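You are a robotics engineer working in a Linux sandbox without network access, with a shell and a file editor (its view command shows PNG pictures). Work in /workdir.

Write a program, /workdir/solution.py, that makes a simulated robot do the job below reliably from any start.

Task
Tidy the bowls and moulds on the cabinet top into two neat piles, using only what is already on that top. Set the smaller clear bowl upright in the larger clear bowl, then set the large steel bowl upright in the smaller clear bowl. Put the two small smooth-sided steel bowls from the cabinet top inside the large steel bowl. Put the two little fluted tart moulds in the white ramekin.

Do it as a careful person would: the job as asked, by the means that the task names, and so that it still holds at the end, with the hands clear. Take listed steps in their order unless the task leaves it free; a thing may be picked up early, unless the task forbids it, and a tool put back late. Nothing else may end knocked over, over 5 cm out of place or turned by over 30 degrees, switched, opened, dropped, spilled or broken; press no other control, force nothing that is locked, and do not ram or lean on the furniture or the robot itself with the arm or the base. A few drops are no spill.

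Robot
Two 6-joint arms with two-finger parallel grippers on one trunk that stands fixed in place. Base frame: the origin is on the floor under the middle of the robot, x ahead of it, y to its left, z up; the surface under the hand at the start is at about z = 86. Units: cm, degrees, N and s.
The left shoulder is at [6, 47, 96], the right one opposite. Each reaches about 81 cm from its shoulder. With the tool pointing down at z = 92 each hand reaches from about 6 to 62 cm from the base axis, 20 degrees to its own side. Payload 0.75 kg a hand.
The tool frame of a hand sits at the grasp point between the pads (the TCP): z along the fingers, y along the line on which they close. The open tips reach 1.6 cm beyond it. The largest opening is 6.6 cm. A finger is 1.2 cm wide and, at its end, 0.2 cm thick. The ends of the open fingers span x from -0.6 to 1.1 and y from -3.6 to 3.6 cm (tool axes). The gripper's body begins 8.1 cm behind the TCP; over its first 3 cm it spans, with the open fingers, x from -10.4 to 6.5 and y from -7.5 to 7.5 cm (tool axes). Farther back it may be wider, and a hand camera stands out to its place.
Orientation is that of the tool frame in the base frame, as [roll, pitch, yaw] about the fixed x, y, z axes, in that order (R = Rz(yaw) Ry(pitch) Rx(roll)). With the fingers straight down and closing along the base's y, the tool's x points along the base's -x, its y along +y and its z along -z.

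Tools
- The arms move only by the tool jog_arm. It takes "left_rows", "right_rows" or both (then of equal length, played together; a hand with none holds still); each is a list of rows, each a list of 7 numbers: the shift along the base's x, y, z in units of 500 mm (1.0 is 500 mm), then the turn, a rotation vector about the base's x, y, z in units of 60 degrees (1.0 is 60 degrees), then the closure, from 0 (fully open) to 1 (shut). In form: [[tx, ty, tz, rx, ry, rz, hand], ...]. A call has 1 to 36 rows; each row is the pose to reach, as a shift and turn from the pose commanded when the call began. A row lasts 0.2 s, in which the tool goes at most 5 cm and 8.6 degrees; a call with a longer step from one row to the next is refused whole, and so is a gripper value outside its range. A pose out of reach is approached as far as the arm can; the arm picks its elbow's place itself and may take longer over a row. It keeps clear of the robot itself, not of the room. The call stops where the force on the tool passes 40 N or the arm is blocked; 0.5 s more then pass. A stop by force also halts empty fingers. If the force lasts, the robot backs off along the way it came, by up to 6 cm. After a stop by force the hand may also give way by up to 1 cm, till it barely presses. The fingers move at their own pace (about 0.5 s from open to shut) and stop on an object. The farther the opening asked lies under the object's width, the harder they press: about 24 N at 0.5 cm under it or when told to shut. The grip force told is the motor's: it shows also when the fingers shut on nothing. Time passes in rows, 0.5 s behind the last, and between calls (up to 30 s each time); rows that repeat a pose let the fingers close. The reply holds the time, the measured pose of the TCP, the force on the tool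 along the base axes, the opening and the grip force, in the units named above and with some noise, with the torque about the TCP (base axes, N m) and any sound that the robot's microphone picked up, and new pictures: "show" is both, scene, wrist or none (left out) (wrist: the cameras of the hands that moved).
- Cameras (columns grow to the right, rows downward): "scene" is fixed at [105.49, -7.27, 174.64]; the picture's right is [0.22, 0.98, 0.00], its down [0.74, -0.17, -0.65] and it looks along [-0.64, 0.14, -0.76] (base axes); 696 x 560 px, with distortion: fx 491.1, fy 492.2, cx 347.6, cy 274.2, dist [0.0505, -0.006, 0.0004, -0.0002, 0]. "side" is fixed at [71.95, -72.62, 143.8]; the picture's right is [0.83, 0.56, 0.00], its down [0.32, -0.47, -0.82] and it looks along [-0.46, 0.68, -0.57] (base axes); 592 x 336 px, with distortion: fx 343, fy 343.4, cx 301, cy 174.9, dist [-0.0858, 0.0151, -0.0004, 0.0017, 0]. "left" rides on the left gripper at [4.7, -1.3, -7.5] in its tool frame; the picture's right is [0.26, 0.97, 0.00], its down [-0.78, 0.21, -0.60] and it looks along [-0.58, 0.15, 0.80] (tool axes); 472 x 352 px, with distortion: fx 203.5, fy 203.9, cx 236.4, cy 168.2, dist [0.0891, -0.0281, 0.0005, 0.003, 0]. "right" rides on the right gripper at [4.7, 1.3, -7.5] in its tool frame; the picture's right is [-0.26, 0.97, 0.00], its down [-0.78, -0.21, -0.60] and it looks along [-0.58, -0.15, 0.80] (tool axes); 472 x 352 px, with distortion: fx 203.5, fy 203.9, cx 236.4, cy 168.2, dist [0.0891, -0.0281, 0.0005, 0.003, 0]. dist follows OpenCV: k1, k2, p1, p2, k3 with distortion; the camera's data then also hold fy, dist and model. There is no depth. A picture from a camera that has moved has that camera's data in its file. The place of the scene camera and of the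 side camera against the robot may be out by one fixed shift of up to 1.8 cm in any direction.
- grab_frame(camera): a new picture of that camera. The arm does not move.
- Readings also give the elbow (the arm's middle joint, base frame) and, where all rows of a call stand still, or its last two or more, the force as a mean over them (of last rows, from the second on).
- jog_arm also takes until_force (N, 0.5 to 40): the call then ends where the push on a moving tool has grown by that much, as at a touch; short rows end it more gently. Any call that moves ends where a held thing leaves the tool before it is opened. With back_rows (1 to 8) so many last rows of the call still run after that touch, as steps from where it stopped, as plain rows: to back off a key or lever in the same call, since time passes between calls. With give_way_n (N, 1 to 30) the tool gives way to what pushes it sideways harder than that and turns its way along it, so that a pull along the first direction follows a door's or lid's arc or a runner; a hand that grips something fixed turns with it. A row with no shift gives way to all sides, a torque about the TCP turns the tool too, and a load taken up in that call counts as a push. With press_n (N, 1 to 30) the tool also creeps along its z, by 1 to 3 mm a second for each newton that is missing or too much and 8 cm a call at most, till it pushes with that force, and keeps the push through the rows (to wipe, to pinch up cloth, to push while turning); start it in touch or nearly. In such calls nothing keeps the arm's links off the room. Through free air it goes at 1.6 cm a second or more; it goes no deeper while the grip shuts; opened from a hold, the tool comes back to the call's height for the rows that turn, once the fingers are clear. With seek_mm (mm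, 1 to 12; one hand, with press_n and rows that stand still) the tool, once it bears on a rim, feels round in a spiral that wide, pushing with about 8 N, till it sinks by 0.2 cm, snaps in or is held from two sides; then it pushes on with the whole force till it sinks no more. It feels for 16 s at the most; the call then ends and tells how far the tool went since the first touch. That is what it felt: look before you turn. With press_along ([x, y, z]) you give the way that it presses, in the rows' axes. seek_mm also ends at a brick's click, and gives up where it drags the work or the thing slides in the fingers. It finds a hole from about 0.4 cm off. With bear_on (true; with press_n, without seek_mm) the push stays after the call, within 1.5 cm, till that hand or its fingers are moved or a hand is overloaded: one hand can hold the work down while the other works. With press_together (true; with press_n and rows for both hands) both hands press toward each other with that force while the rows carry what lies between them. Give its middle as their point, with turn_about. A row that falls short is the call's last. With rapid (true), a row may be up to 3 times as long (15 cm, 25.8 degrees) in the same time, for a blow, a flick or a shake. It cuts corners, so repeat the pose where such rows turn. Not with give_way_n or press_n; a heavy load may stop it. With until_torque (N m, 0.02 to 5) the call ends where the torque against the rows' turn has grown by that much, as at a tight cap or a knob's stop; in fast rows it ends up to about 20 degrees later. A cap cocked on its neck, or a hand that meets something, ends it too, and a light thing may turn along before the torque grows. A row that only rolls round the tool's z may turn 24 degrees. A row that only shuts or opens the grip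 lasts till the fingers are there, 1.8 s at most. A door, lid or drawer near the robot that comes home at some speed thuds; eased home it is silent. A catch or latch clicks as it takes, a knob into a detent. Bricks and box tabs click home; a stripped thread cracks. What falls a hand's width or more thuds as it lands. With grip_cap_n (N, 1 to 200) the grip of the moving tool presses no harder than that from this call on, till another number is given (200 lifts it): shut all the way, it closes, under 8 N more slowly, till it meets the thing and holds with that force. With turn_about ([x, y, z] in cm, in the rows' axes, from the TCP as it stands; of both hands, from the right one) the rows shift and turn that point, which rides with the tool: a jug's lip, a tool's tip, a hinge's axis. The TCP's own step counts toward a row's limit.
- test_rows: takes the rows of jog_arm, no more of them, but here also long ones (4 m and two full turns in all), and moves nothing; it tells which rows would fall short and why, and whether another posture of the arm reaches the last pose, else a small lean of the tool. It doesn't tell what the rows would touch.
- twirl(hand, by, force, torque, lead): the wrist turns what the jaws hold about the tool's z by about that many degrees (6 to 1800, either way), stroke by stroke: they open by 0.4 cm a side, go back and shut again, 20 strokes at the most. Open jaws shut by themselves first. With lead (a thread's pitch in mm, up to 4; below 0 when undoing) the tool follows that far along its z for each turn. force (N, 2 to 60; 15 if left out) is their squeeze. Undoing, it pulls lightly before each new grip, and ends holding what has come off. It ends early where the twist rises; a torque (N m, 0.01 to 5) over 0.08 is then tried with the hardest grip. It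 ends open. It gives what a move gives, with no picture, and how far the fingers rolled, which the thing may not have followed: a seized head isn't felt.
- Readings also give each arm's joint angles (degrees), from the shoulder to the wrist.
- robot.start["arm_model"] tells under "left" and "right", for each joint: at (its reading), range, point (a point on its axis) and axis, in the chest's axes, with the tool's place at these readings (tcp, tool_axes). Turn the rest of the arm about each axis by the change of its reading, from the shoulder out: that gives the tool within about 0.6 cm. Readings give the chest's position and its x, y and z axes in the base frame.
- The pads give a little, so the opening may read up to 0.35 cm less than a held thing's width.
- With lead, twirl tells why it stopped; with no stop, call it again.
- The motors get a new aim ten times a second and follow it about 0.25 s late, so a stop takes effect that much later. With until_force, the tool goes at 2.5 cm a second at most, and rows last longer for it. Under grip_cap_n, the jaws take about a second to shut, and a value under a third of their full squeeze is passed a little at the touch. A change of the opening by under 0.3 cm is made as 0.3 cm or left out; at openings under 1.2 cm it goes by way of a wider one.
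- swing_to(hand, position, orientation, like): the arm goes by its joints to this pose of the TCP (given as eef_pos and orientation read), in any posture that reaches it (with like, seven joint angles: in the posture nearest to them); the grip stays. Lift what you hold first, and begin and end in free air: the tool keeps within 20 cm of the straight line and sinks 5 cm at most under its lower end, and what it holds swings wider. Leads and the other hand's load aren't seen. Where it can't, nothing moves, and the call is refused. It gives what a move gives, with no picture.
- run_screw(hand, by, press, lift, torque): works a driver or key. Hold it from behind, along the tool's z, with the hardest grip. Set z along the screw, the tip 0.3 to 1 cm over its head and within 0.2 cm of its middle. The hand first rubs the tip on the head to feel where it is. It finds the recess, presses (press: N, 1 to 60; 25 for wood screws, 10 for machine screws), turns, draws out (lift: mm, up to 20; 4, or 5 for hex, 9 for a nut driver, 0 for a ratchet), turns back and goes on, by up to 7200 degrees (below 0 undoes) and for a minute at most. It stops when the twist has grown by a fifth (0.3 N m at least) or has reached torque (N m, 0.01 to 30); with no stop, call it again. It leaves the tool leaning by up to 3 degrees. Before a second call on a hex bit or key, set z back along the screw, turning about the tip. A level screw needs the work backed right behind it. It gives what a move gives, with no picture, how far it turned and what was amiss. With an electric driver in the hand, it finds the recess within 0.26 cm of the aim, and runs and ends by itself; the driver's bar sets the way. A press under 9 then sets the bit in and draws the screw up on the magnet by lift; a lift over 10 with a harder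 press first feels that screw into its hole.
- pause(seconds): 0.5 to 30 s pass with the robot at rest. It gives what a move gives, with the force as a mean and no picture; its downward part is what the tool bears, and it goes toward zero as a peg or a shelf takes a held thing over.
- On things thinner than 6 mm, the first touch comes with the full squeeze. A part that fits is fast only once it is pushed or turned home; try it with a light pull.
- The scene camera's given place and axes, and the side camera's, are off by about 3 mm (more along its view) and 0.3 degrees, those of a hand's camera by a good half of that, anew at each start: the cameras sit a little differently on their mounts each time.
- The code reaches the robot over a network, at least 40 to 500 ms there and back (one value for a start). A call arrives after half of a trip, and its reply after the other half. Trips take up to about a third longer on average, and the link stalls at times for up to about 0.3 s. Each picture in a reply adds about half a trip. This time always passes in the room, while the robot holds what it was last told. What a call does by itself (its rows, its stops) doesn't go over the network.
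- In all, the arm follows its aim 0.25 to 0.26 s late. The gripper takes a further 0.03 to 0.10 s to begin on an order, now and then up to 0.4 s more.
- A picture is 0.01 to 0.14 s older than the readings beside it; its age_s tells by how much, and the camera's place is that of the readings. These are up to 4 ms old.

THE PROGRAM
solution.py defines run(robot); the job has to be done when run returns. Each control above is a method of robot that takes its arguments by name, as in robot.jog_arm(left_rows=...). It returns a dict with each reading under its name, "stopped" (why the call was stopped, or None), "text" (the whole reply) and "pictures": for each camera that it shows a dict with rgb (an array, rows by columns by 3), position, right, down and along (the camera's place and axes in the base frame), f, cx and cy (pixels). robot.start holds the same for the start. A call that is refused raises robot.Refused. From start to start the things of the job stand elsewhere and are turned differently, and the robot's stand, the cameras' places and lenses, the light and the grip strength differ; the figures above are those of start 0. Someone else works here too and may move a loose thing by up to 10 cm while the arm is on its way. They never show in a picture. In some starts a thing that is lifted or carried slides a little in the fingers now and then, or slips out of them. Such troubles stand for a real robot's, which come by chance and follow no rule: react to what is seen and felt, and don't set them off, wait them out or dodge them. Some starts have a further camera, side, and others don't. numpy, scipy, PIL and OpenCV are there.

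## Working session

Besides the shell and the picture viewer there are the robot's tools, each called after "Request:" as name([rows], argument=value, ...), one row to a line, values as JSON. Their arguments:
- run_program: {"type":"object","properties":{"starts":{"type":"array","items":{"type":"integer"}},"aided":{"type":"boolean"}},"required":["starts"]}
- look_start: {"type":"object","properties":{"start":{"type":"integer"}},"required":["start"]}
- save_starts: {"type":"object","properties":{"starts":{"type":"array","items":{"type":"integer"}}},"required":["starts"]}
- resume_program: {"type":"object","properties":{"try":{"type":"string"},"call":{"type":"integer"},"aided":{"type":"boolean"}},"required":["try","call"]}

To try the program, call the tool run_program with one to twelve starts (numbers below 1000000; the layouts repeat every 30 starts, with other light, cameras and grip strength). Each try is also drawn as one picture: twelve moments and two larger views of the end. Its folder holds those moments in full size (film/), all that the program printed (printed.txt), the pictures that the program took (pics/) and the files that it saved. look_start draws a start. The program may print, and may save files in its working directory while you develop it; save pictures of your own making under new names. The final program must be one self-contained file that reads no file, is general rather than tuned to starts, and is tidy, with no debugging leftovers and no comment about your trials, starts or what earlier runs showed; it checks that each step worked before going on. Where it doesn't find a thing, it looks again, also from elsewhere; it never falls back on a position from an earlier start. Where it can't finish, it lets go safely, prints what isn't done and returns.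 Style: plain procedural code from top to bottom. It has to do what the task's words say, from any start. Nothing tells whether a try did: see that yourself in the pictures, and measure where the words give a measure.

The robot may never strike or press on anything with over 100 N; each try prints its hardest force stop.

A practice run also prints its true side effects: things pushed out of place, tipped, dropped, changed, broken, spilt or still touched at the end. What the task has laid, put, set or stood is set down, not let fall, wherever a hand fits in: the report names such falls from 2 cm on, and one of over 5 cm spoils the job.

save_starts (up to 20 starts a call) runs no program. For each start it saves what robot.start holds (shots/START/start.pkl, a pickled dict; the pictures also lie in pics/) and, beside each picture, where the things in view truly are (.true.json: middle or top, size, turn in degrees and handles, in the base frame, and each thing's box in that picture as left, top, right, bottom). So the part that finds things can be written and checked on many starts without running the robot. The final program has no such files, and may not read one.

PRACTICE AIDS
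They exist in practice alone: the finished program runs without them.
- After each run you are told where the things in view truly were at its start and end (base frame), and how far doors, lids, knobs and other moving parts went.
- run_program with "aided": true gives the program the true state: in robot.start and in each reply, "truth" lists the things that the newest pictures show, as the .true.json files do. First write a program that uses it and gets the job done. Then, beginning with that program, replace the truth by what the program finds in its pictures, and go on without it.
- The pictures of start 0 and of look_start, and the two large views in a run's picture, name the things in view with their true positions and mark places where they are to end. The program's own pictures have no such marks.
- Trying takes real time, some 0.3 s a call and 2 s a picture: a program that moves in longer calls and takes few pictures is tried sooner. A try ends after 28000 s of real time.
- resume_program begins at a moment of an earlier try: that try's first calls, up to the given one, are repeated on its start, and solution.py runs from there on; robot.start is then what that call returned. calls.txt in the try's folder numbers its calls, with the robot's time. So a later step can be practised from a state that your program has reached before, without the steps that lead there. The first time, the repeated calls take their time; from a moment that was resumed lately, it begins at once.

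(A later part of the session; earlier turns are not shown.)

```bash
cd /workdir && ls && wc -l motion.py sight.py job.py weights.py logger.py data.py train.py && cat motion.py
```

```text
__pycache__
an.py
build.py
built.py
camfit.pkl
data.py
det.py
dev.py
dev_solution.py
fit1.pkl
fit_far.pkl
fit_near.pkl
fr.py
geo.py
job.py
kin.py
logger.py
mkw.py
mont.py
motion.py
old
pics
prof.py
prune.py
reach.py
runs
shift.py
shifts.pkl
shots
sight.py
solution.py
start0
summ.py
t_plan.py
train.py
train2.py
v
vw.py
w_fixed.pkl
w_hand.pkl
weights.py
wfit.pkl
wfit.py
wfit2.pkl
wr.py
  433 motion.py
  143 sight.py
  374 job.py
   21 weights.py
   43 logger.py
   33 data.py
  118 train.py
 1165 total
"""Piles the bowls and the tart moulds on the cabinet top.

The things are found by laying models of their outlines over the pictures. The fixed cameras
give the layout; the hand cameras correct each arm's model and show how a thing sits in the
fingers. Each thing is pinched by its wall and lowered into its pile.

Lengths are in cm, angles in degrees. A pose is a 4x4 matrix in the base frame, and a thing's
frame sits at the middle of its foot. A stack is a list of nested things, the lowest first.
"""
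import cv2
import numpy as np
from scipy.spatial.transform import Rotation

PILES = {'big': ['mid', 'steel', 'cup', 'cup'], 'ramekin': ['mould', 'mould']}
GLASS = ('big', 'mid')

# wall: outer (radius, height) from foot to rim; floor: radius of the inner floor; seat: height at
# which the next thing rests in it; lean: slope of the wall at the rim; bite: how far the fingers
# reach below the rim; gape: their opening before the grasp.
KINDS = {
    'ramekin': dict(name='white ramekin', wall=[(3.5, 0), (4.05, 5.0)], thick=0.35, floor=3.1, seat=0.4),
    'steel': dict(name='large steel bowl', wall=[(3.2, 0), (4.6, 1.7), (5.8, 3.6), (6.5, 6.1)],
                  thick=0.2, floor=3.15, seat=0.4, lean=8, bite=2.0, gape=3.6),
    'cup': dict(name='small steel bowl', wall=[(3.15, 0), (3.85, 3.4)],
                thick=0.15, floor=2.9, seat=3.1, lean=7, bite=1.5, gape=3.0),
    'mould': dict(name='tart mould', wall=[(1.85, 0), (3.1, 2.7)],
                  thick=0.15, floor=1.7, seat=1.5, lean=20, bite=1.25, gape=2.6),
    'big': dict(name='larger clear bowl', wall=[(4.6, 0), (7.1, 1.9), (8.8, 4.4), (9.6, 6.6), (9.9, 8.1)],
                thick=0.3, floor=4.8, seat=0.4),
    'mid': dict(name='smaller clear bowl', wall=[(3.9, 0), (6.0, 1.6), (7.45, 3.75), (8.15, 5.6), (8.4, 6.9)],
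                thick=0.3, floor=4.1, seat=0.4, lean=12, bite=2.3, gape=4.4),
}

TOP = 86.0
UP = np.array([0.0, 0.0, 1.0])
DOWN = np.diag([-1.0, 1.0, -1.0])
CELL, MAP_ORIGIN, MAP_SHAPE = 0.1, np.array([10.0, -70.0]), (900, 1400)

SHOULDER = {'left': np.array([6.0, 47.0, 96.0]), 'right': np.array([6.0, -47.0, 96.0])}
UPPER_ARM, FOREARM, HAND = 30.58, 30.0, 20.0
EASY_REACH, FULL_REACH = 58.0, 60.2
JOINT_PLAY = np.array([0.25, 1.1, 0.55, 0.35, 0.45, 0.35])
ARM_DOUBT = np.array([0.7, 0.7, 0.7, 1.8, 1.5, 3.0, 0.8, 0.8, 0.3])
MAX_OPENING, RELEASE = 6.6, 1.2

# Costs of a plan: one under EASY is taken at once, one over FEASIBLE is not tried.
EASY, FEASIBLE = 4.0, 12.0


# ---------------------------------------------------------------- geometry

def make_pose(place, turn=np.eye(3)):
    place, turn = np.asarray(place, float), np.asarray(turn)
    pose = np.zeros(np.broadcast_shapes(place.shape[:-1], turn.shape[:-2]) + (4, 4))
    pose[..., :3, :3], pose[..., :3, 3], pose[..., 3, 3] = turn, place, 1
    return pose


def euler(axes, *angles):
    angles = np.stack(np.broadcast_arrays(*angles), -1)
    turns = Rotation.from_euler(axes, angles.reshape(-1, len(axes)), degrees=True).as_matrix()
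    return turns.reshape(angles.shape[:-1] + (3, 3))


def apply(pose, points):
    return points @ np.swapaxes(pose[..., :3, :3], -1, -2) + pose[..., None, :3, 3]


def shifted(pose, by):
    return make_pose(pose[..., :3, 3] + by, pose[..., :3, :3])


def length(vectors):
    return np.linalg.norm(vectors, axis=-1)


def grid(*values):
    """All combinations of the values, one to a row."""
    return np.column_stack([v.ravel() for v in np.meshgrid(*values, indexing='ij')])


def ring(radius, height, count):
    angle = np.linspace(0, 2 * np.pi, count, endpoint=False)
    return np.column_stack([radius * np.cos(angle), radius * np.sin(angle), np.full(count, height)])


def rim(kind):
    """Radius and height of the rim."""
    return KINDS[kind]['wall'][-1]


def shell_points(kind):
    radii, heights = np.transpose(KINDS[kind]['wall'])
    return np.vstack([ring(np.interp(z, heights, radii), z, 20) for z in np.linspace(0, heights[-1], 6)])


def standing(job, *but):
    """The things whose places are known, but for those of the given stacks."""
    return [thing for stack in job['stacks'] if stack[0]['found'] and not any(stack is other for other in but)
            for thing in stack]


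def room(places, kind, things):
    """The gap between a rim of this kind at each place and the nearest other rim."""
    gaps = [length(places[:, :2] - thing['at'][:2]) - rim(thing['kind'])[0] - rim(kind)[0] for thing in things]
    return np.min(gaps + [np.full(len(places), np.inf)], axis=0)


# ---------------------------------------------------------------- the arms' model

def new_arm(side):
    """error: what the six joints' readings are off by, and a shift against the scene camera; doubt: its covariance."""
    return dict(side=side, shoulder=SHOULDER[side], error=np.zeros(9), doubt=np.diag(ARM_DOUBT ** 2),
                lead=np.zeros(6), opening=MAX_OPENING, held=None)


def wrist(arm, poses):
    """From the shoulder to the wrist."""
    return poses[..., :3, 3] - HAND * poses[..., :3, 2] - arm['shoulder'] - arm['error'][6:]


def joints(arm, poses):
    """Heading, upper arm's rise, elbow's bend, and the wrist's roll, pitch and roll."""
    w = wrist(arm, poses)
    span = np.minimum(length(w), UPPER_ARM + FOREARM - 0.01)
    heading = np.degrees(np.arctan2(w[:, 1], w[:, 0]))
    rise = np.degrees(np.arctan2(w[:, 2], length(w[:, :2])))
    upper = np.degrees(np.arccos((UPPER_ARM ** 2 + span ** 2 - FOREARM ** 2) / (2 * UPPER_ARM * span)))
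    fore = np.degrees(np.arccos((FOREARM ** 2 + span ** 2 - UPPER_ARM ** 2) / (2 * FOREARM * span)))
    forearm = euler('ZY', heading, 90 - rise + fore)
    hand = Rotation.from_matrix(np.swapaxes(forearm, 1, 2) @ poses[:, :3, :3])
    return np.column_stack([heading, rise + upper, upper + fore, hand.as_euler('ZYZ', degrees=True)])


def pose_at(arm, q):
    """The hand's pose at these joint angles."""
    upper = euler('ZY', q[..., 0], 90 - q[..., 1])
    forearm = euler('ZY', q[..., 0], 90 - q[..., 1] + q[..., 2])
    hand = forearm @ euler('ZYZ', q[..., 3], q[..., 4], q[..., 5])
    return make_pose(arm['shoulder'] + UPPER_ARM * upper[..., 2] + FOREARM * forearm[..., 2] + HAND * hand[..., 2], hand)


def hand_pose(arm, change=0):
    """Where the hand truly is, or would be with this change to the arm's error."""
    error = arm['error'] + change
    return shifted(pose_at(arm, arm['joints'] + error[..., :6]), error[..., 6:])


def strain(arm, poses):
    """A cost that is 0 where the arm takes these poses with ease."""
    q, span = joints(arm, poses), length(wrist(arm, poses))
    beyond = [20 * (span - FULL_REACH + 0.6), 0.4 * (span - EASY_REACH + 1.5), q[:, 2] - 150, abs(q[:, 3]) - 100,
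              20 - q[:, 4], q[:, 4] - 118, abs(q[:, 5]) - 160, 0.002 * abs(abs(q[:, 5]) - 80)]
    return np.maximum(beyond, 0).sum(0)


def within_reach(arm, poses, *like):
    """The poses, drawn level toward the shoulder till they lie within easy reach, or as far out as those in like."""
    reach = min(max([EASY_REACH] + [length(wrist(arm, pose)) for pose in like]), FULL_REACH)
    w = wrist(arm, poses)
    out = length(w[..., :2])
    excess = np.maximum(out - np.sqrt(reach ** 2 - w[..., 2] ** 2), 0)
    return shifted(poses, -w * [1, 1, 0] * (excess / out)[..., None])


def to_coordinates(arm, poses, axes):
    """Place and Euler angles; the turn about z is counted so that the wrist never rolls through its stop."""
    angles = Rotation.from_matrix(poses[:, :3, :3] @ DOWN).as_euler(axes, degrees=True)
    heading, z = joints(arm, poses)[:, 0], axes.index('Z')
    angles[:, z] = heading + (angles[:, z] - heading + 180) % 360 - 180
    return np.column_stack([poses[:, :3, 3], angles])


def from_coordinates(values, axes):
    return make_pose(values[:, :3], euler(axes, *values[:, 3:].T) @ DOWN)


# ---------------------------------------------------------------- clearance

def hand_points(opening):
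    """Points on the fingers and on the underside of the gripper's body, in the tool frame."""
    along, across, outer, side = grid(np.linspace(0, 1, 11), [0, 0.5, 1], [0, 1], [-1, 1]).T
    fingers = np.column_stack([-0.35 - 1.65 * along + across * (1.2 + 3 * along),
                               side * (opening / 2 + outer * (0.2 + 2.7 * along)), 1.6 - 5.9 * along])
    return np.vstack([fingers, grid([-2.5, 0, 2.9], [-opening / 2 - 2.9, opening / 2 + 2.9], [-5.2, -6.2, -7.2]),
                      grid([-3, 0, 3], np.linspace(-7.5, 7.5, 13), [-8.1]), grid([-3, 3], [-7.5, 7.5], [-11]),
                      grid(np.linspace(-10.4, 6.5, 15), [-3.5, 0, 3.5], [-8.1]),
                      grid([-10.4, 6.5], [-3.5, 3.5], [-11]), grid([3.5, 6.5], [-3, 0, 3], [-7.3])])


def relief(things, margin, hollow=True):
    """Height map of the top with the things on it, grown sideways by margin."""
    heights = np.full(MAP_SHAPE, TOP, np.float32)
    for thing in things:
        kind = KINDS[thing['kind']]
        radii, levels = np.transpose(kind['wall'])
        middle = (thing['at'][:2] - MAP_ORIGIN) / CELL
        size = (radii[-1] + margin) / CELL + 1
        low, high = np.maximum(middle - size, 0).astype(int), np.minimum(middle + size, MAP_SHAPE).astype(int)
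        i, j = np.ogrid[low[0]:high[0], low[1]:high[1]]
        r = np.hypot(i - middle[0], j - middle[1]) * CELL
        inside = np.maximum(np.interp(r + margin + kind['thick'], radii, levels), kind['seat'] if hollow else levels[-1])
        heights[i, j] = np.maximum(heights[i, j], np.where(r <= radii[-1] + margin, thing['at'][2] + inside, 0))
    return heights


def sunk(heights, poses, points):
    """How far each pose must rise for all its points to clear the height map."""
    world = apply(poses, points)
    cell = np.clip((world[..., :2] - MAP_ORIGIN) / CELL + 0.5, 0, np.array(MAP_SHAPE) - 1).astype(int)
    return (heights[cell[..., 0], cell[..., 1]] - world[..., 2]).max(-1)


# ---------------------------------------------------------------- planning

def rim_grip(kind, inward, twist):
    """The hand's pose in a thing's frame when it pinches the wall, the thing's middle to its inward side in y."""
    shape, (radius, height) = KINDS[kind], rim(kind)
    wall = euler('X', inward * shape['lean'])
    depth = shape['bite'] - 1.6 * np.cos(np.radians(twist))
    turn = wall @ euler('Y', twist) @ DOWN
    place = np.array([0, -inward * (radius - shape['thick'] / 2), height]) - depth * wall[:, 2]
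    return make_pose(place - 0.25 * turn[:, 0], turn)


def seat_in(pile):
    return pile[-1]['at'] + KINDS[pile[-1]['kind']]['seat'] * UP


def target(job, kind, pile, spot, *but):
    """What plan_put needs to know of a pile, or with an empty pile of a spot on the top."""
    others = standing(job, pile, *but)
    return dict(kind=kind, seat=seat_in(pile) if pile else spot, level=bool(pile) and pile[-1]['kind'] == kind,
                snug=relief(pile, 0), roomy=relief(pile + others, 0.2), others=relief(others, 1.5))


def rate_put(arm, grip, goal, ways):
    """Cost and hand pose for each way (yaw, shift, tilt, roll) to hold a thing as low over its seat as there is room."""
    yaw, shift, tilt, roll = ways.T
    inward, middle, turn = -np.sign(grip[1, 3]), rim(goal['kind'])[1] / 2 * UP, euler('Z', yaw)
    thing = make_pose(goal['seat'] + middle + turn[:, :, 1] * (inward * shift)[:, None],
                      turn @ euler('XY', inward * tilt, roll)) @ make_pose(-middle)
    fingers = hand_points(RELEASE)
    fall = np.maximum(sunk(goal['snug'], thing, shell_points(goal['kind'])), sunk(goal['roomy'], thing @ grip, fingers))
    poses = shifted(thing @ grip, fall[:, None] * UP)
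    askew = 0.3 * shift ** 2 + (tilt / np.where(tilt < 0, 26, 20)) ** 2 + (roll / 16) ** 2
    cost = fall + 2 * np.maximum(fall - 1.3, 0) + askew * (4 if goal['level'] else 1) + strain(arm, poses)
    return cost + np.clip(sunk(goal['others'], poses, fingers) + 0.5, 0, 2), poses


def plan_put(arm, grip, goal, yaw=None):
    """Cost, hand pose and the thing's yaw for the best way to leave it at its seat with room to open the fingers."""
    yaws = np.arange(0, 360, 10.0) if yaw is None else np.array([yaw])
    yaws = yaws[np.argsort(strain(arm, make_pose(goal['seat'], euler('Z', yaws)) @ grip))[:4]]
    ways = grid(yaws, [0, 0.4, 0.8], [-24, -16, -8, 0, 8], [-8, 0, 8])
    steps = np.random.default_rng(0).normal(size=(100, 4)) * [10 if yaw is None else 2, 0.3, 5, 5]
    for scale in (1, 0.6, 0.3, 0):
        cost, poses = rate_put(arm, grip, goal, ways)
        best = cost.argmin()
        ways = ways[best] + np.vstack([np.zeros(4), scale * steps])
    return cost[best], poses[best], ways[0, 0]


def carry_strain(arm, picks, put):
    """The worst strain on the way from each pick to put."""
    start, end = to_coordinates(arm, picks, 'ZXY'), to_coordinates(arm, put[None], 'ZXY')
    worst = 0.001 * abs(end - start)[:, 3]
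    for part in (0.15, 0.3, 0.5, 0.7, 0.85):
        poses = shifted(from_coordinates(start + part * (end - start), 'ZXY'), 7 * UP)
        drawn = within_reach(arm, poses)
        worst = np.maximum(worst, strain(arm, drawn) - 0.7 + 0.15 * length((poses - drawn)[:, :3, 3]))
    return worst


def plan_move(job, arm, stack, start, pile, spot=None):
    """The grip and the hand poses with which this arm best takes a thing from start to a pile or a spot."""
    kind, others = stack[0]['kind'], standing(job, stack)
    goal = target(job, kind, pile, spot, stack)
    crowding = [(weight, relief(others, margin)) for weight, margin in ((5, 0.3), (0.7, 1.0), (0.2, 2.0))]
    fingers = hand_points(KINDS[kind]['gape'])
    best = dict(cost=np.inf)
    for twist, inward in grid([0, -15, 15, -28, 28, -40, 40], [-1, 1]):
        grip = rim_grip(kind, inward, twist)
        picks = make_pose(start, euler('Z', np.arange(0, 360, 7.5))) @ grip
        cost = (twist / 35) ** 2 + 0.5 * (inward * arm['shoulder'][1] < 0) + strain(arm, picks)
        cost += sum(weight * np.clip(sunk(heights, picks, fingers) + 0.5, 0, 2) for weight, heights in crowding)
        if cost.min() < min(best['cost'], FEASIBLE):
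            put_cost, put, _ = plan_put(arm, grip, goal)
            cost += put_cost + carry_strain(arm, picks, put)
            if cost.min() < best['cost']:
                best = dict(cost=cost.min(), arm=arm, grip=grip, pick=picks[cost.argmin()], put=put, pile=pile, spot=spot)
    return best


def free_spots(job, stack):
    """Places on the top, among the things, where both arms could handle this one; the best first."""
    radius = rim(stack[0]['kind'])[0]
    spots = grid(np.arange(25.0, 80), np.arange(-30.0, 31), [TOP])
    inland = np.array([cv2.pointPolygonTest(job['known_top'], (x, y), True) for x, y, _ in spots])
    gap = room(spots, stack[0]['kind'], standing(job, stack))
    far = np.max([length((spots - shoulder)[:, :2]) for shoulder in SHOULDER.values()], axis=0)
    cost = np.maximum(far - 60, 0) / 3 + np.maximum(4 - gap, 0) + np.maximum(radius + 2 - inland, 0) / 2
    chosen = []
    for i in np.argsort(cost):
        if gap[i] > 1.0 and inland[i] > 0.8 * radius and all(length(spots[i] - s) > 2.5 for s in chosen):
            chosen.append(spots[i])
    return chosen[:5]


def plan_step(job, stack, pile):
    """Straight to the pile where one arm reaches both, else to a free spot for the other arm to go on from."""
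    arms, start = list(job['arms'].values()), stack[0]['at']
    best = min((plan_move(job, arm, stack, start, pile) for arm in arms), key=lambda plan: plan['cost'])
    if best['cost'] > EASY:
        giver, taker = sorted(arms, key=lambda arm: -length(seat_in(pile) - arm['shoulder']))
        for spot in free_spots(job, stack):
            first = plan_move(job, giver, stack, start, [], spot)
            first['cost'] = max(first['cost'], plan_move(job, taker, stack, spot, pile)['cost']) + 1.0
            best = min(best, first, key=lambda plan: plan['cost'])
            if best['cost'] < EASY:
                break
    return best if best['cost'] < FEASIBLE else None


# ---------------------------------------------------------------- moving

def take_readings(job, reply):
    for side, arm in job['arms'].items():
        arm['reading'] = make_pose(reply[side + '_eef_pos'], euler('xyz', *reply[side + '_orientation']))
        arm['joints'] = joints(new_arm(side), arm['reading'][None])[0]
        arm['elbow'], arm['width'] = np.array(reply[side + '_elbow']), reply[side + '_opening']


def blend(arm, poses, pace, eased):
    """Poses along the given ones, about pace apart. A held thing stays level on the way."""
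    axes = 'ZXY' if arm['held'] else 'XYZ'
    knots = to_coordinates(arm, np.array(poses), axes)
    change = np.diff(knots, axis=0)
    way = np.r_[0, np.cumsum(np.maximum(length(change[:, :3]), length(change[:, 3:]) / 2.2) + 1e-6)]
    count = int(np.ceil(way[-1] / pace)) + 2
    speed = np.minimum(np.minimum(np.arange(count), np.arange(count)[::-1]) + 1, 3 if eased else 1)
    at = np.r_[0, np.cumsum(speed)] / speed.sum() * way[-1]
    path = from_coordinates(np.column_stack([np.interp(at, way, column) for column in knots.T]), axes)
    return within_reach(arm, path, poses[0], poses[-1])


def jog_rows(commands, closure):
    """Rows from the first command through the others, split into calls."""
    steps = [commands[0]]
    for command in commands[1:]:
        last = steps[-1]
        shift = command[:3, 3] - last[:3, 3]
        turn = Rotation.from_matrix(command[:3, :3] @ last[:3, :3].T).as_rotvec()
        count = int(max(length(shift) / 4.5, np.degrees(length(turn)) / 8)) + 1
        steps += [make_pose(last[:3, 3] + shift * k / count,
                            Rotation.from_rotvec(turn * k / count).as_matrix() @ last[:3, :3])
                  for k in range(1, count + 1)]
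    calls = []
    for first in range(0, len(steps) - 1, 36):
        part = np.array(steps[first:first + 37])
        turns = Rotation.from_matrix(part[1:, :3, :3] @ part[0, :3, :3].T).as_rotvec(degrees=True)
        shifts = part[1:, :3, 3] - part[0, :3, 3]
        calls.append(np.column_stack([shifts / 50, turns / 60, np.full(len(turns), closure)]).tolist())
    return calls


def play(job, arm, path, gain):
    """Run along the path, leading each joint by its play. Tells why the arm stopped short, or None."""
    q = joints(arm, path) - arm['error'][:6]
    q[0] = arm['joints']
    leads = [arm['lead']]
    for change in np.diff(q, axis=0):
        leads.append(np.clip(leads[-1] + gain * change, -JOINT_PLAY, JOINT_PLAY))
    arm['lead'] = leads[-1]
    for rows in jog_rows(pose_at(arm, q + leads), 1 - arm['opening'] / MAX_OPENING):
        reply = job['robot'].jog_arm(**{arm['side'] + '_rows': rows})
        take_readings(job, reply)
        if reply['stopped']:
            arm['lead'] = np.zeros(6)
            return reply['stopped']
        if length(path[:, :3, 3] - hand_pose(arm)[:3, 3]).min() > 4:
            return 'off the path'
    return None


def follow(job, arm, waypoints, pace, gain=6):
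    """Move through the waypoints. A stretched arm reads its own friction as force, so it goes on after such a stop."""
    for _ in range(3):
        path = blend(arm, [hand_pose(arm), *waypoints], pace, True)
        stop = play(job, arm, path, gain)
        if not stop or 'force' not in stop or length(wrist(arm, hand_pose(arm))) < EASY_REACH - 1.5:
            break
        waypoints = path[length(path[:-1, :3, 3] - hand_pose(arm)[:3, 3]).argmin() + 1:]
    return not stop


def settle(job, arm, goal):
    """Work off what is left of the way to a goal in free air."""
    for _ in range(3):
        if length(hand_pose(arm)[:3, 3] - goal[:3, 3]) > 0.25:
            follow(job, arm, [goal], 1.0, 0.7)


def set_fingers(job, arm, opening):
    arm['opening'] = opening
    rows = [[0.0] * 6 + [1 - opening / MAX_OPENING]] * 2
    take_readings(job, job['robot'].jog_arm(**{arm['side'] + '_rows': rows}))


def travel(job, arm, goal, points, heights, pace):
    """Move to goal on a way that keeps the points 2 cm above the height map."""
    start = hand_pose(arm)
    path = blend(arm, [start, goal], 1.5, False)
    apart = abs(np.subtract.outer(np.arange(len(path)), np.arange(len(path))))
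    for _ in range(2):
        level = path[:, 2, 3] + np.maximum(sunk(heights, path, points) + 2, 0)
        level = (level - 0.9 * np.maximum(apart - 1, 0)).max(1)
        path = within_reach(arm, shifted(path, (level - path[:, 2, 3])[:, None] * UP), start, goal)
    return follow(job, arm, [*path, goal], pace)


def fly(job, arm, goal):
    """Take the empty hand to goal, over the top of everything."""
    heights = np.maximum(relief(standing(job), 2.5, False), TOP + rim('big')[1])
    return travel(job, arm, within_reach(arm, goal), hand_points(arm['opening']), heights, 3.0)


def park(job, arm):
    """Draw the hand back over the robot's stand, out of the cameras' way."""
    place = arm['shoulder'] + [19, 0, 14]
    for _ in range(2):
        if length(hand_pose(arm)[:3, 3] - place) > 3:
            fly(job, arm, make_pose(place, euler('Z', -45 * np.sign(place[1])) @ DOWN))
```

```bash
cd /workdir && cat sight.py && cat job.py
```

```text
from motion import *
from weights import WEIGHTS
PIXELS_PER_CM = 8.0

# ---------------------------------------------------------------- pictures

def blur(image, sigma):
    return cv2.GaussianBlur(image, (0, 0), sigma)


def make_view(picture, camera):
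    """clear is 1 where the picture counts; layers caches what is worked out from it."""
    axes = np.column_stack([picture['right'], picture['down'], picture['along']])
    return dict(picture=picture, weights=WEIGHTS['hand' if camera in SHOULDER else 'fixed'], layers={},
                pose=make_pose(picture['position'], axes), clear=np.ones(picture['rgb'].shape[:2], np.float32))


def pixels(view, x, y):
    """From a camera's normalised coordinates to its picture."""
    fx, fy, cx, cy = (float(view['picture'][key]) for key in ('f', 'fy', 'cx', 'cy'))
    k1, k2, p1, p2, k3 = map(float, view['picture']['dist'])
    square = np.minimum(x * x + y * y, 2.2)
    swell = 1 + square * (k1 + square * (k2 + square * k3))
    return (fx * (x * swell + 2 * p1 * x * y + p2 * (square + 2 * x * x)) + cx,
            fy * (y * swell + 2 * p2 * x * y + p1 * (square + 2 * y * y)) + cy)


def hide(view, points, margin):
    """Leave the part of the picture that these points span out of account."""
    x, y, z = apply(np.linalg.inv(view['pose']), points).T
    if z.max() > 1:
        corners = np.column_stack(pixels(view, x / np.maximum(z, 0.3), y / np.maximum(z, 0.3)))
        hull = cv2.convexHull(np.clip(corners, -5000, 5000).round().astype(np.int32))
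        cv2.fillConvexPoly(view['clear'], hull, 0)
        cv2.polylines(view['clear'], [hull], True, 0, 2 * margin + 1)


def hide_fingers(view, hand, width):
    tip, root = grid([-0.4, 0.9], [-0.1, 0.3], [1.8]), grid([-2, 2.3], [0.4, 2.9], [-4.3])
    knuckle = np.vstack([grid([-2.4, 2.9], [0.5, 2.9], [-5.4]), grid([-2.4, 2], [0.6, 2.9], [-7.3])])
    for side in (-1, 1):
        for part in (tip, knuckle):
            hide(view, apply(hand, (np.vstack([part, root]) + [0, width / 2, 0]) * [1, side, 1]), 4)


def hide_arm(view, hand, elbow, shoulder):
    hide_fingers(view, hand, 1.5)
    for part in (grid([-3, 3], [-7.7, 7.7], [-7, -13]), grid([-10.5, 8], [-3.5, 3.5], [-7, -13]),
                 grid([-4, 4], [-4, 4], [-11, -23])):
        hide(view, apply(hand, part), 2)
    cube = grid([-3, 3], [-3, 3], [-3, 3])
    for end in (hand[:3, 3] - HAND * hand[:3, 2], shoulder):
        hide(view, np.vstack([end + cube, elbow + cube]), 2)


def layers(view, shrink):
    """Edge direction (two layers), texture and light, and again texture and light with the tint, shrunk so much."""
    if shrink not in view['layers']:
        rgb = cv2.resize(view['picture']['rgb'].astype(np.float32), None, fx=1 / shrink, fy=1 / shrink,
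                         interpolation=cv2.INTER_AREA)
        red, green, blue = cv2.split(np.log((rgb + 20) / 120))
        light = blur(red + green + blue, 0.7) / 3
        gy, gx = (slope - blur(slope, 3) for slope in np.gradient(light))
        energy = blur(gx * gx + gy * gy, 0.8)
        scale = energy + 4 * float(np.percentile(energy, 25)) + 4e-6
        texture = np.log(1 + energy / 2e-4) / 3
        view['layers'][shrink] = (
            cv2.merge([blur(gx * gx - gy * gy, 0.8) / scale, blur(2 * gx * gy, 0.8) / scale, texture, light]),
            cv2.merge([texture, light, blur(green + blue - 2 * red, 1.2)]))
    return view['layers'][shrink]


def sample(image, u, v):
    values = cv2.remap(image, u.reshape(len(u), -1), v.reshape(len(v), -1), cv2.INTER_LINEAR)
    return np.moveaxis(values.reshape(u.shape + (-1,)), -1, 0)


def curves(kind, eye, spokes):
    """Radius, height and visibility, along each spoke, of the outline, near rim, inner wall and inner floor."""
    shape = KINDS[kind]
    radii, heights = np.transpose(shape['wall'])
    toward = eye[:, :2] @ spokes[:, :2].T
    outermost = np.arctan2(radii - toward[..., None], eye[:, 2, None, None] - heights).argmax(-1)
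    r, z = np.empty((2, len(eye), 4, len(spokes)), np.float32)
    waist = 0.53 * heights[-1]
    r[:, 0], z[:, 0] = radii[outermost], heights[outermost]
    r[:, 1], z[:, 1] = rim(kind)
    r[:, 2], z[:, 2] = np.interp(waist, heights, radii) - shape['thick'], waist
    r[:, 3], z[:, 3] = shape['floor'], 0.4
    part = (float(heights[-1]) - z) / np.maximum(eye[:, 2, None, None] - z, 0.1)
    at_rim = (r * (1 - part)) ** 2 + 2 * r * (1 - part) * part * toward[:, None]
    seen = at_rim + (part * length(eye[:, :2])[:, None, None]) ** 2 < (radii[-1] - 0.3) ** 2
    seen[:, 0], seen[:, 1] = True, outermost < len(radii) - 1
    return r, z, seen


def cues(view, kind, poses):
    """For each pose, what the picture shows along the curves of such a thing; hidden parts add nothing."""
    spokes, tangents = (points.astype(np.float32) for points in (ring(1, 0, 36), np.cross(UP, ring(1, 0, 36))))
    to_camera = (np.linalg.inv(view['pose']) @ poses).astype(np.float32)
    turn, place = to_camera[:, :3, :3], to_camera[:, :3, 3]
    eye = -np.einsum('kij,ki->kj', turn, place)
    r, z, seen = curves(kind, eye, spokes)
    spoke, tangent = (turn @ spokes.T)[:, None], (turn @ tangents.T)[:, None]
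    x, y, depth = (r * spoke[:, :, i] + z * turn[:, i, 2, None, None] + place[:, i, None, None] for i in range(3))
    depth = np.maximum(depth, 0.5)
    x, y = x / depth, y / depth
    nx, ny = y * tangent[:, :, 2] - tangent[:, :, 1], tangent[:, :, 0] - x * tangent[:, :, 2]
    norm = np.hypot(nx, ny) + 1e-6
    nx, ny = nx / norm, ny / norm
    u, v = pixels(view, x, y)
    steep = np.clip((eye[:, 2] / length(eye) - 0.3) / 0.15, 0, 1)
    seen = seen * sample(view['clear'], u, v)[0] * steep[:, None, None]

    detail = view['picture']['f'] / np.median(depth[:, 0, ::6]) / PIXELS_PER_CM
    shrink = max(2 ** (round(2 * np.log2(detail)) / 2), 1)
    on_curve, beside_curve = layers(view, shrink)
    u, v = (u + 0.5) / shrink - 0.5, (v + 0.5) / shrink - 0.5
    cos, sin, texture, light = sample(on_curve, u, v)
    edge = cos * (nx * nx - ny * ny) + 2 * sin * nx * ny
    inside, outside = (sample(beside_curve, u[:, 0] + out * nx[:, 0], v[:, 0] + out * ny[:, 0]) for out in (-2.5, 3))
    step, tint = np.tanh((inside[1] - outside[1]) / 0.3), np.tanh((inside[2] - outside[2]) / 0.05)
    along = np.stack([(cue * seen).mean(2) for cue in (1, edge, texture, light)], -1).reshape(len(poses), -1)
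    across = np.stack([(cue * seen[:, 0]).mean(1) for cue in (tint, step, abs(step), outside[0])], -1)
    return np.hstack([along, across])


def evidence(views, kind, poses):
    """Log odds that such a thing stands at each pose. No one view can rule it out, as something may hide it."""
    return np.concatenate([sum(np.logaddexp(cues(view, kind, part) @ view['weights'][kind], -5) for view in views)
                           for part in np.array_split(poses, len(poses) // 1500 + 1)])


def climb(rate, spread):
    """The best rating among changes drawn with this covariance, which also weighs them, and its change."""
    rng, root = np.random.default_rng(0), np.linalg.cholesky(spread)
    best, cloud = np.zeros(len(spread)), 1.5 * np.eye(len(spread))
    for count in [250 * len(spread)] + [50 * len(spread)] * (2 * len(spread)):
        tries = np.vstack([best, rng.multivariate_normal(best, cloud, count)])
        ratings = rate(tries @ root.T) - 0.5 * length(tries) ** 2
        elite = tries[np.argsort(-ratings)[:20]]
        best, cloud = elite[0], 0.15 * cloud + 0.85 * np.cov(elite.T)
    return ratings.max(), root @ best
from sight import *
ABSENT, SEEN, SURE = -2.0, 2.0, 4.0
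GRIP_DOUBT = np.array([0.35, 0.15, 0.4, 4.0, 7.0, 5.0])
VANTAGES = [(40, 18, 0), (54, 30, 25), (52, 10, 35)]

# ---------------------------------------------------------------- finding

def face(stack):
    """The thing by which a stack is told best."""
    return next((thing for thing in stack if thing['kind'] not in GLASS), stack[0])


def move_stack(stack, place):
    shift = (place - face(stack)['at']) * [1, 1, 0]
    for thing in stack:
        thing['at'] = thing['at'] + shift


def held_pose(arm):
    return hand_pose(arm) @ np.linalg.inv(arm['grip'])


def fixed_views(job):
    views = []
    for camera, shift in job['camera_shifts'].items():
        view = make_view(job['robot'].grab_frame(camera=camera)['pictures'][camera], camera)
        view['pose'] = shifted(view['pose'], shift)
        for arm in job['arms'].values():
            hide_arm(view, hand_pose(arm), arm['elbow'], arm['shoulder'])
        views.append(view)
    return views


def hand_view(job, arm):
    view = make_view(job['robot'].grab_frame(camera=arm['side'])['pictures'][arm['side']], arm['side'])
    view['mount'] = np.linalg.inv(arm['reading']) @ view['pose']
    view['pose'] = hand_pose(arm) @ view['mount']
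    hide_fingers(view, hand_pose(arm), arm['width'])
    return view


def uncluttered(job, view, stack, kind):
    """The view without the opaque things of other stacks and, where glass is sought, without glare."""
    view = dict(view, clear=view['clear'].copy())
    others = [(thing['kind'], make_pose(thing['at'])) for thing in standing(job, stack)]
    others += [(arm['held'][0]['kind'], held_pose(arm)) for arm in job['arms'].values()
               if arm['held'] and arm['held'] is not stack]
    for other, pose in others:
        if other not in GLASS:
            hide(view, apply(pose, shell_points(other)), 2)
    if kind in GLASS:
        view['clear'] *= blur(view['picture']['rgb'].max(2), 2) < 240
    return view


def best_near(views, kind, place):
    score, shift = climb(lambda shifts: evidence(views, kind, make_pose(place + shifts @ np.eye(2, 3))), 0.4 * np.eye(2))
    return score, place + np.r_[shift, 0]


def locate(job, views, stack):
    """Evidence for the stack and its place: near the last one, else anywhere on the top where there is room."""
    thing, kind = face(stack), face(stack)['kind']
    views = [uncluttered(job, view, stack, kind) for view in views]
    score, place = best_near(views, kind, thing['at']) if thing['found'] else (-np.inf, thing['at'])
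    if score < SURE:
        places = grid(np.arange(24, 86, 0.6), np.arange(-56, 56, 0.6), [thing['at'][2]])
        places = places[room(places, stack[0]['kind'], standing(job, stack)) > -3]
        best = best_near(views, kind, places[evidence(views, kind, make_pose(places)).argmax()])
        if best[0] > max(score + SURE, SEEN):
            score, place = best
    return score, place


def update(job, views, stack, slack):
    """Bring the stack's place up to date. True if it stands within slack of where it stood."""
    score, place = locate(job, views, stack)
    stayed = stack[0]['found'] and score > ABSENT and length(place - face(stack)['at']) < slack
    if not stayed:
        move_stack(stack, place)
    for thing in stack:
        thing['found'] = score > ABSENT
    return stayed


def survey(job, views, slack=0.0):
    """Update all stacks, the plainest first, so that they can be left out when the others are sought."""
    for stack in sorted(job['stacks'], key=lambda stack: (not stack[0]['found'], list(KINDS).index(face(stack)['kind']))):
        update(job, views, stack, slack)


def align_side_camera(job):
    """Add the side camera to the fixed ones, shifted so that it agrees with the scene camera."""
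    job['camera_shifts']['side'] = np.zeros(3)
    view = fixed_views(job)[-1]
    marks = [(uncluttered(job, view, stack, stack[0]['kind']), stack[0]) for stack in job['stacks'] if stack[0]['found']]
    score, shift = climb(lambda shifts: sum((evidence([seen], thing['kind'], make_pose(thing['at'] + shifts))
                                             for seen, thing in marks), 0.0), np.diag([1.0, 1.0, 0.4]))
    job['camera_shifts']['side'] = -shift
    if score < 3 * SURE:
        del job['camera_shifts']['side']


def sight(job, arm, view, stack, thing):
    """Where the hand's camera shows this thing of the stack, or None. A sighting also corrects the arm's model."""
    kind, middle = thing['kind'], 0.8 * rim(thing['kind'])[1] * UP
    to_hand = np.linalg.inv(hand_pose(arm))
    known = thing['at'] + middle
    slope = (apply(hand_pose(arm, 0.01 * np.eye(9)), apply(to_hand, known[None]))[:, 0] - known).T / 0.01
    doubt = slope @ arm['doubt'] @ slope.T
    views = [uncluttered(job, view, stack, kind)]
    if cues(views[0], kind, make_pose([thing['at']]))[0, 0] < 0.3:
        return None
    score, shift = climb(lambda shifts: evidence(views, kind, make_pose(thing['at'] + shifts)), doubt + 0.3 * np.eye(3))
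    if score < SEEN:
        return None
    ray = (known - view['pose'][:3, 3]) / length(known - view['pose'][:3, 3])
    gain = arm['doubt'] @ slope.T @ np.linalg.inv(doubt + 0.3 ** 2 * np.eye(3) + 0.8 ** 2 * np.outer(ray, ray))
    arm['error'], arm['doubt'] = arm['error'] - gain @ shift, arm['doubt'] - gain @ slope @ arm['doubt']
    view['pose'] = hand_pose(arm) @ view['mount']
    seen = apply(hand_pose(arm) @ to_hand, (known + shift)[None])[0]
    return seen + ray * (known[2] - seen[2]) / ray[2] - middle


def calibrate(job, arm, view, *but):
    """Correct the arm's model by the opaque things that its camera shows."""
    arm['doubt'] = arm['doubt'] + np.diag((0.08 * ARM_DOUBT) ** 2)
    for stack in job['stacks']:
        if stack[0]['found'] and face(stack)['kind'] not in GLASS and not any(stack is other for other in but):
            sight(job, arm, view, stack, face(stack))


def refine(job, arm, view, stack):
    """Take the stack's place from the hand's camera. False if that doesn't show it."""
    calibrate(job, arm, view, stack)
    place = sight(job, arm, view, stack, face(stack))
    if place is not None:
        move_stack(stack, place)
    return place is not None


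def still_there(job, arm, view, stack):
    return refine(job, arm, view, stack) or update(job, fixed_views(job), stack, 1.0)


def measure_grip(job, arm, view):
    """Find how the held thing has turned and slid in the fingers. Glass is too faint for the hand's camera alone."""
    kind, hand, thing = arm['held'][0]['kind'], hand_pose(arm), np.linalg.inv(arm['grip'])
    views = [uncluttered(job, other, arm['held'], kind) for other in fixed_views(job)] if kind in GLASS else []

    def slipped(changes):
        return make_pose(changes[..., :3], Rotation.from_rotvec(changes[..., 3:], degrees=True).as_matrix()) @ thing

    _, change = climb(lambda changes: evidence([view] + views, kind, hand @ slipped(changes)), np.diag(GRIP_DOUBT ** 2))
    arm['grip'] = np.linalg.inv(slipped(change))


def overlook(job, arm, vantage):
    """The view from high above the top, on this arm's side."""
    x, y, lean = vantage
    arm['opening'] = MAX_OPENING
    fly(job, arm, make_pose([x, y * np.sign(arm['shoulder'][1]), TOP + 25], euler('Y', -lean) @ DOWN))
    view = hand_view(job, arm)
    calibrate(job, arm, view)
    return view


def look_again(job, wanted):
    """Look from more and more places till one of the wanted stacks is found."""
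    views = []
    for vantage in VANTAGES:
        if not any(stack[0]['found'] for stack in wanted):
            for arm in job['arms'].values():
                views.append(overlook(job, arm, vantage))
                park(job, arm)
            survey(job, views + fixed_views(job))
    return [stack for stack in wanted if stack[0]['found']]


# ---------------------------------------------------------------- handling

def holding(arm):
    return 0.07 < arm['width'] < 1.5


def along_wall(kind, pose, grip):
    """The way up the wall that the hand at this pose pinches."""
    return pose[:3, :3] @ grip[:3, :3].T @ euler('X', -np.sign(grip[1, 3]) * KINDS[kind]['lean'])[:, 2]


def inspect(job, arm, kind, place, turn):
    """The view of a thing from the hand, turned as given and drawn back till the fingers don't hide it."""
    radius, height = rim(kind)
    backs = 2.2 * radius + 1.5 + np.arange(12.0)
    poses = within_reach(arm, make_pose(place + height * UP - 0.6 * turn[:, 0] - np.outer(backs, turn[:, 2]), turn))
    rise = np.maximum(sunk(relief(standing(job), 2.5, False), poses, hand_points(arm['opening'])) + 2, 0)
    fly(job, arm, shifted(poses[rise.argmin()], rise.min() * UP))
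    return hand_view(job, arm)


def pick_poses(thing, plan):
    """The hand's poses with the fingertips just above the rim, and down at the wall."""
    pick = make_pose(thing['at'], plan['pick'][:3, :3] @ plan['grip'][:3, :3].T) @ plan['grip']
    entry = shifted(pick, (KINDS[thing['kind']]['bite'] + 1.2) * along_wall(thing['kind'], pick, plan['grip']))
    return within_reach(plan['arm'], entry, pick), pick


def pick_up(job, stack, plan):
    """Pinch the thing's wall and lift it. False, with the hand empty and off the thing, if that didn't work."""
    arm, thing = plan['arm'], stack[0]
    arm['opening'] = gape = KINDS[thing['kind']]['gape']
    view = inspect(job, arm, thing['kind'], thing['at'], plan['pick'][:3, :3])
    if not still_there(job, arm, view, stack) or not follow(job, arm, pick_poses(thing, plan)[:1], 1.2):
        return False
    if not still_there(job, arm, hand_view(job, arm), stack):
        return False
    entry, pick = pick_poses(thing, plan)
    settle(job, arm, entry)
    astride = follow(job, arm, [pick], 0.8) and hand_pose(arm)[2, 3] < pick[2, 3] + 0.8
    if astride:
        set_fingers(job, arm, 0)
    if not astride or not holding(arm):
        set_fingers(job, arm, gape)
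        follow(job, arm, [entry], 1.0)
        return False
    thing['found'], arm['held'], arm['grip'] = False, stack, plan['grip']
    follow(job, arm, [within_reach(arm, shifted(hand_pose(arm), 3 * UP), pick)], 1.0)
    return True


def carry(job, arm, put):
    """Bring the held thing over its place, keeping it low but clear of everything."""
    points = np.vstack([hand_points(0), apply(np.linalg.inv(arm['grip']), shell_points(arm['held'][0]['kind']))])
    heights, above = relief(standing(job), 2.0, False), put
    for _ in range(3):
        above = within_reach(arm, shifted(above, max(sunk(heights, above, points) + 2, 0) * UP), put)
    return travel(job, arm, above, points, heights, 2.0) and holding(arm)


def lower(job, arm, put):
    """Straight down to put. False if the thing caught on something on the way."""
    high, low = (within_reach(arm, shifted(put, rise * UP), put)
                 for rise in (hand_pose(arm)[2, 3] - put[2, 3], min(hand_pose(arm)[2, 3] - put[2, 3], 3.5)))
    if not follow(job, arm, [high, low], 0.8) or hand_pose(arm)[2, 3] > low[2, 3] + 1.2:
        return False
    settle(job, arm, low)
    return follow(job, arm, [put], 0.7) and hand_pose(arm)[2, 3] < put[2, 3] + 1.2


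def let_go(job, arm):
    """Open the fingers just enough and draw them up off the wall."""
    thing, place = arm['held'][0], held_pose(arm)[:3, 3]
    thing['at'] = np.array([place[0], place[1], TOP])
    out = (along_wall(thing['kind'], hand_pose(arm), arm['grip']) + UP) / 2
    set_fingers(job, arm, RELEASE)
    arm['held'], hand = None, hand_pose(arm)
    clear = max(TOP + rim('big')[1] + 3 - hand[2, 3], 4)
    follow(job, arm, within_reach(arm, shifted(hand, np.array([3 * out, 3 * out + (clear - 3) * UP])), hand), 1.0)


def put_down(job, arm, pile, spot):
    """Set the held thing into the pile, or with an empty pile onto the top at spot. False if it wasn't set down."""
    thing, kind = arm['held'][0], arm['held'][0]['kind']
    for attempt in range(4):
        there = pile[0]['found'] if pile else room(spot[None], kind, standing(job))[0] > -1.5
        cost, put, yaw = plan_put(arm, arm['grip'], target(job, kind, pile, spot))
        if not there or cost > FEASIBLE or not holding(arm):
            break
        if not carry(job, arm, put):
            continue
        view = hand_view(job, arm)
        measure_grip(job, arm, view)
        if pile and not still_there(job, arm, view, pile):
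            continue
        _, put, _ = plan_put(arm, arm['grip'], target(job, kind, pile, spot), yaw)
        seated = lower(job, arm, put)
        if holding(arm) and (seated or (attempt > 1 and hand_pose(arm)[2, 3] < put[2, 3] + 3)):
            let_go(job, arm)
            thing['found'] = not pile
            return True
    return False


def give_up_hold(job, arm):
    """Let go of what may still be held, once it is down on whatever lies under it."""
    if holding(arm):
        drop = sunk(relief(standing(job), 0), held_pose(arm), shell_points(arm['held'][0]['kind']))
        follow(job, arm, [shifted(hand_pose(arm), min(drop, 0) * UP)], 0.8)
    let_go(job, arm)


def join_pile(job, stack, plan, set_down):
    """See where the thing that has left the hand is now, and count it to the pile if it lies there."""
    arm, pile, thing, kind = plan['arm'], plan['pile'], stack[0], stack[0]['kind']
    view = inspect(job, arm, kind, seat_in(pile), plan['put'][:3, :3])
    refine(job, arm, view, pile)
    park(job, arm)
    views = fixed_views(job)
    telling = [view] + views if face(pile)['kind'] in GLASS else [view]
    inside, place = best_near([uncluttered(job, each, pile, kind) for each in telling], kind, seat_in(pile))
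    astray, _ = locate(job, views, stack)
    if astray < max(inside, SEEN) and (set_down or inside > SURE):
        thing.update(found=True, at=place if inside > SEEN else seat_in(pile), confirmed=inside > 0)
        job['stacks'] = [other for other in job['stacks'] if other is not stack]
        pile.append(thing)
    return views


def transfer(job, stack, plan):
    """Carry out the plan as far as it goes; it ends with the hand empty and parked, and all places up to date."""
    arm, views = plan['arm'], None
    if pick_up(job, stack, plan):
        if holding(arm):
            measure_grip(job, arm, hand_view(job, arm))
            survey(job, fixed_views(job), 1.0)
        set_down = put_down(job, arm, plan['pile'], plan['spot'])
        if not set_down and not put_down(job, arm, [], stack[0]['at']):
            give_up_hold(job, arm)
        if plan['pile'] and plan['pile'][0]['found'] and not stack[0]['found']:
            views = join_pile(job, stack, plan, set_down)
    park(job, arm)
    survey(job, views or fixed_views(job))


def add_to_pile(job, pile, kind):
    """Bring one more thing of this kind into the pile."""
    count = len(pile)
    for _ in range(6):
        loose = look_again(job, [stack for stack in job['stacks'] if stack[0]['kind'] == kind])
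        if not loose or not look_again(job, [pile]):
            break
        loose.sort(key=lambda stack: (stack[0]['tries'] // 3, length(stack[0]['at'] - pile[0]['at'])))
        for stack in loose:
            plan = plan_step(job, stack, pile)
            if plan:
                stack[0]['tries'] += 1
                transfer(job, stack, plan)
                break
        if not plan or len(pile) > count:
            break
    return len(pile) > count


def take_stock(job):
    """Find the things, and tie the side camera and both arms to the scene camera."""
    for arm in job['arms'].values():
        park(job, arm)
    survey(job, fixed_views(job))
    if 'side' in job['robot'].start['pictures']:
        align_side_camera(job)
        survey(job, fixed_views(job))
    for arm in job['arms'].values():
        overlook(job, arm, VANTAGES[0])
        park(job, arm)
    rims = [thing['at'] + ring(rim(thing['kind'])[0], 0, 16) for thing in standing(job)]
    job['known_top'] = cv2.convexHull(np.vstack(rims + [[[50, 0, TOP]]])[:, :2].astype(np.float32))


def run(robot):
    kinds = [kind for base, contents in PILES.items() for kind in [base] + contents]
    job = dict(robot=robot, arms={side: new_arm(side) for side in SHOULDER}, camera_shifts={'scene': np.zeros(3)},
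               stacks=[[dict(kind=kind, at=TOP * UP, found=False, tries=0)] for kind in kinds])
    take_readings(job, robot.start)
    take_stock(job)
    for base, contents in PILES.items():
        pile = next(stack for stack in job['stacks'] if stack[0]['kind'] == base)
        for kind in contents:
            if not add_to_pile(job, pile, kind):
                break
        for thing in pile[1:]:
            if not thing['confirmed']:
                print(f"A {KINDS[thing['kind']]['name']} was set into its pile, but could not be made out there.")
        for kind in contents[len(pile) - 1:]:
            print(f"Not done: a {KINDS[kind]['name']} is not in the pile on the {KINDS[base]['name']}.")
```

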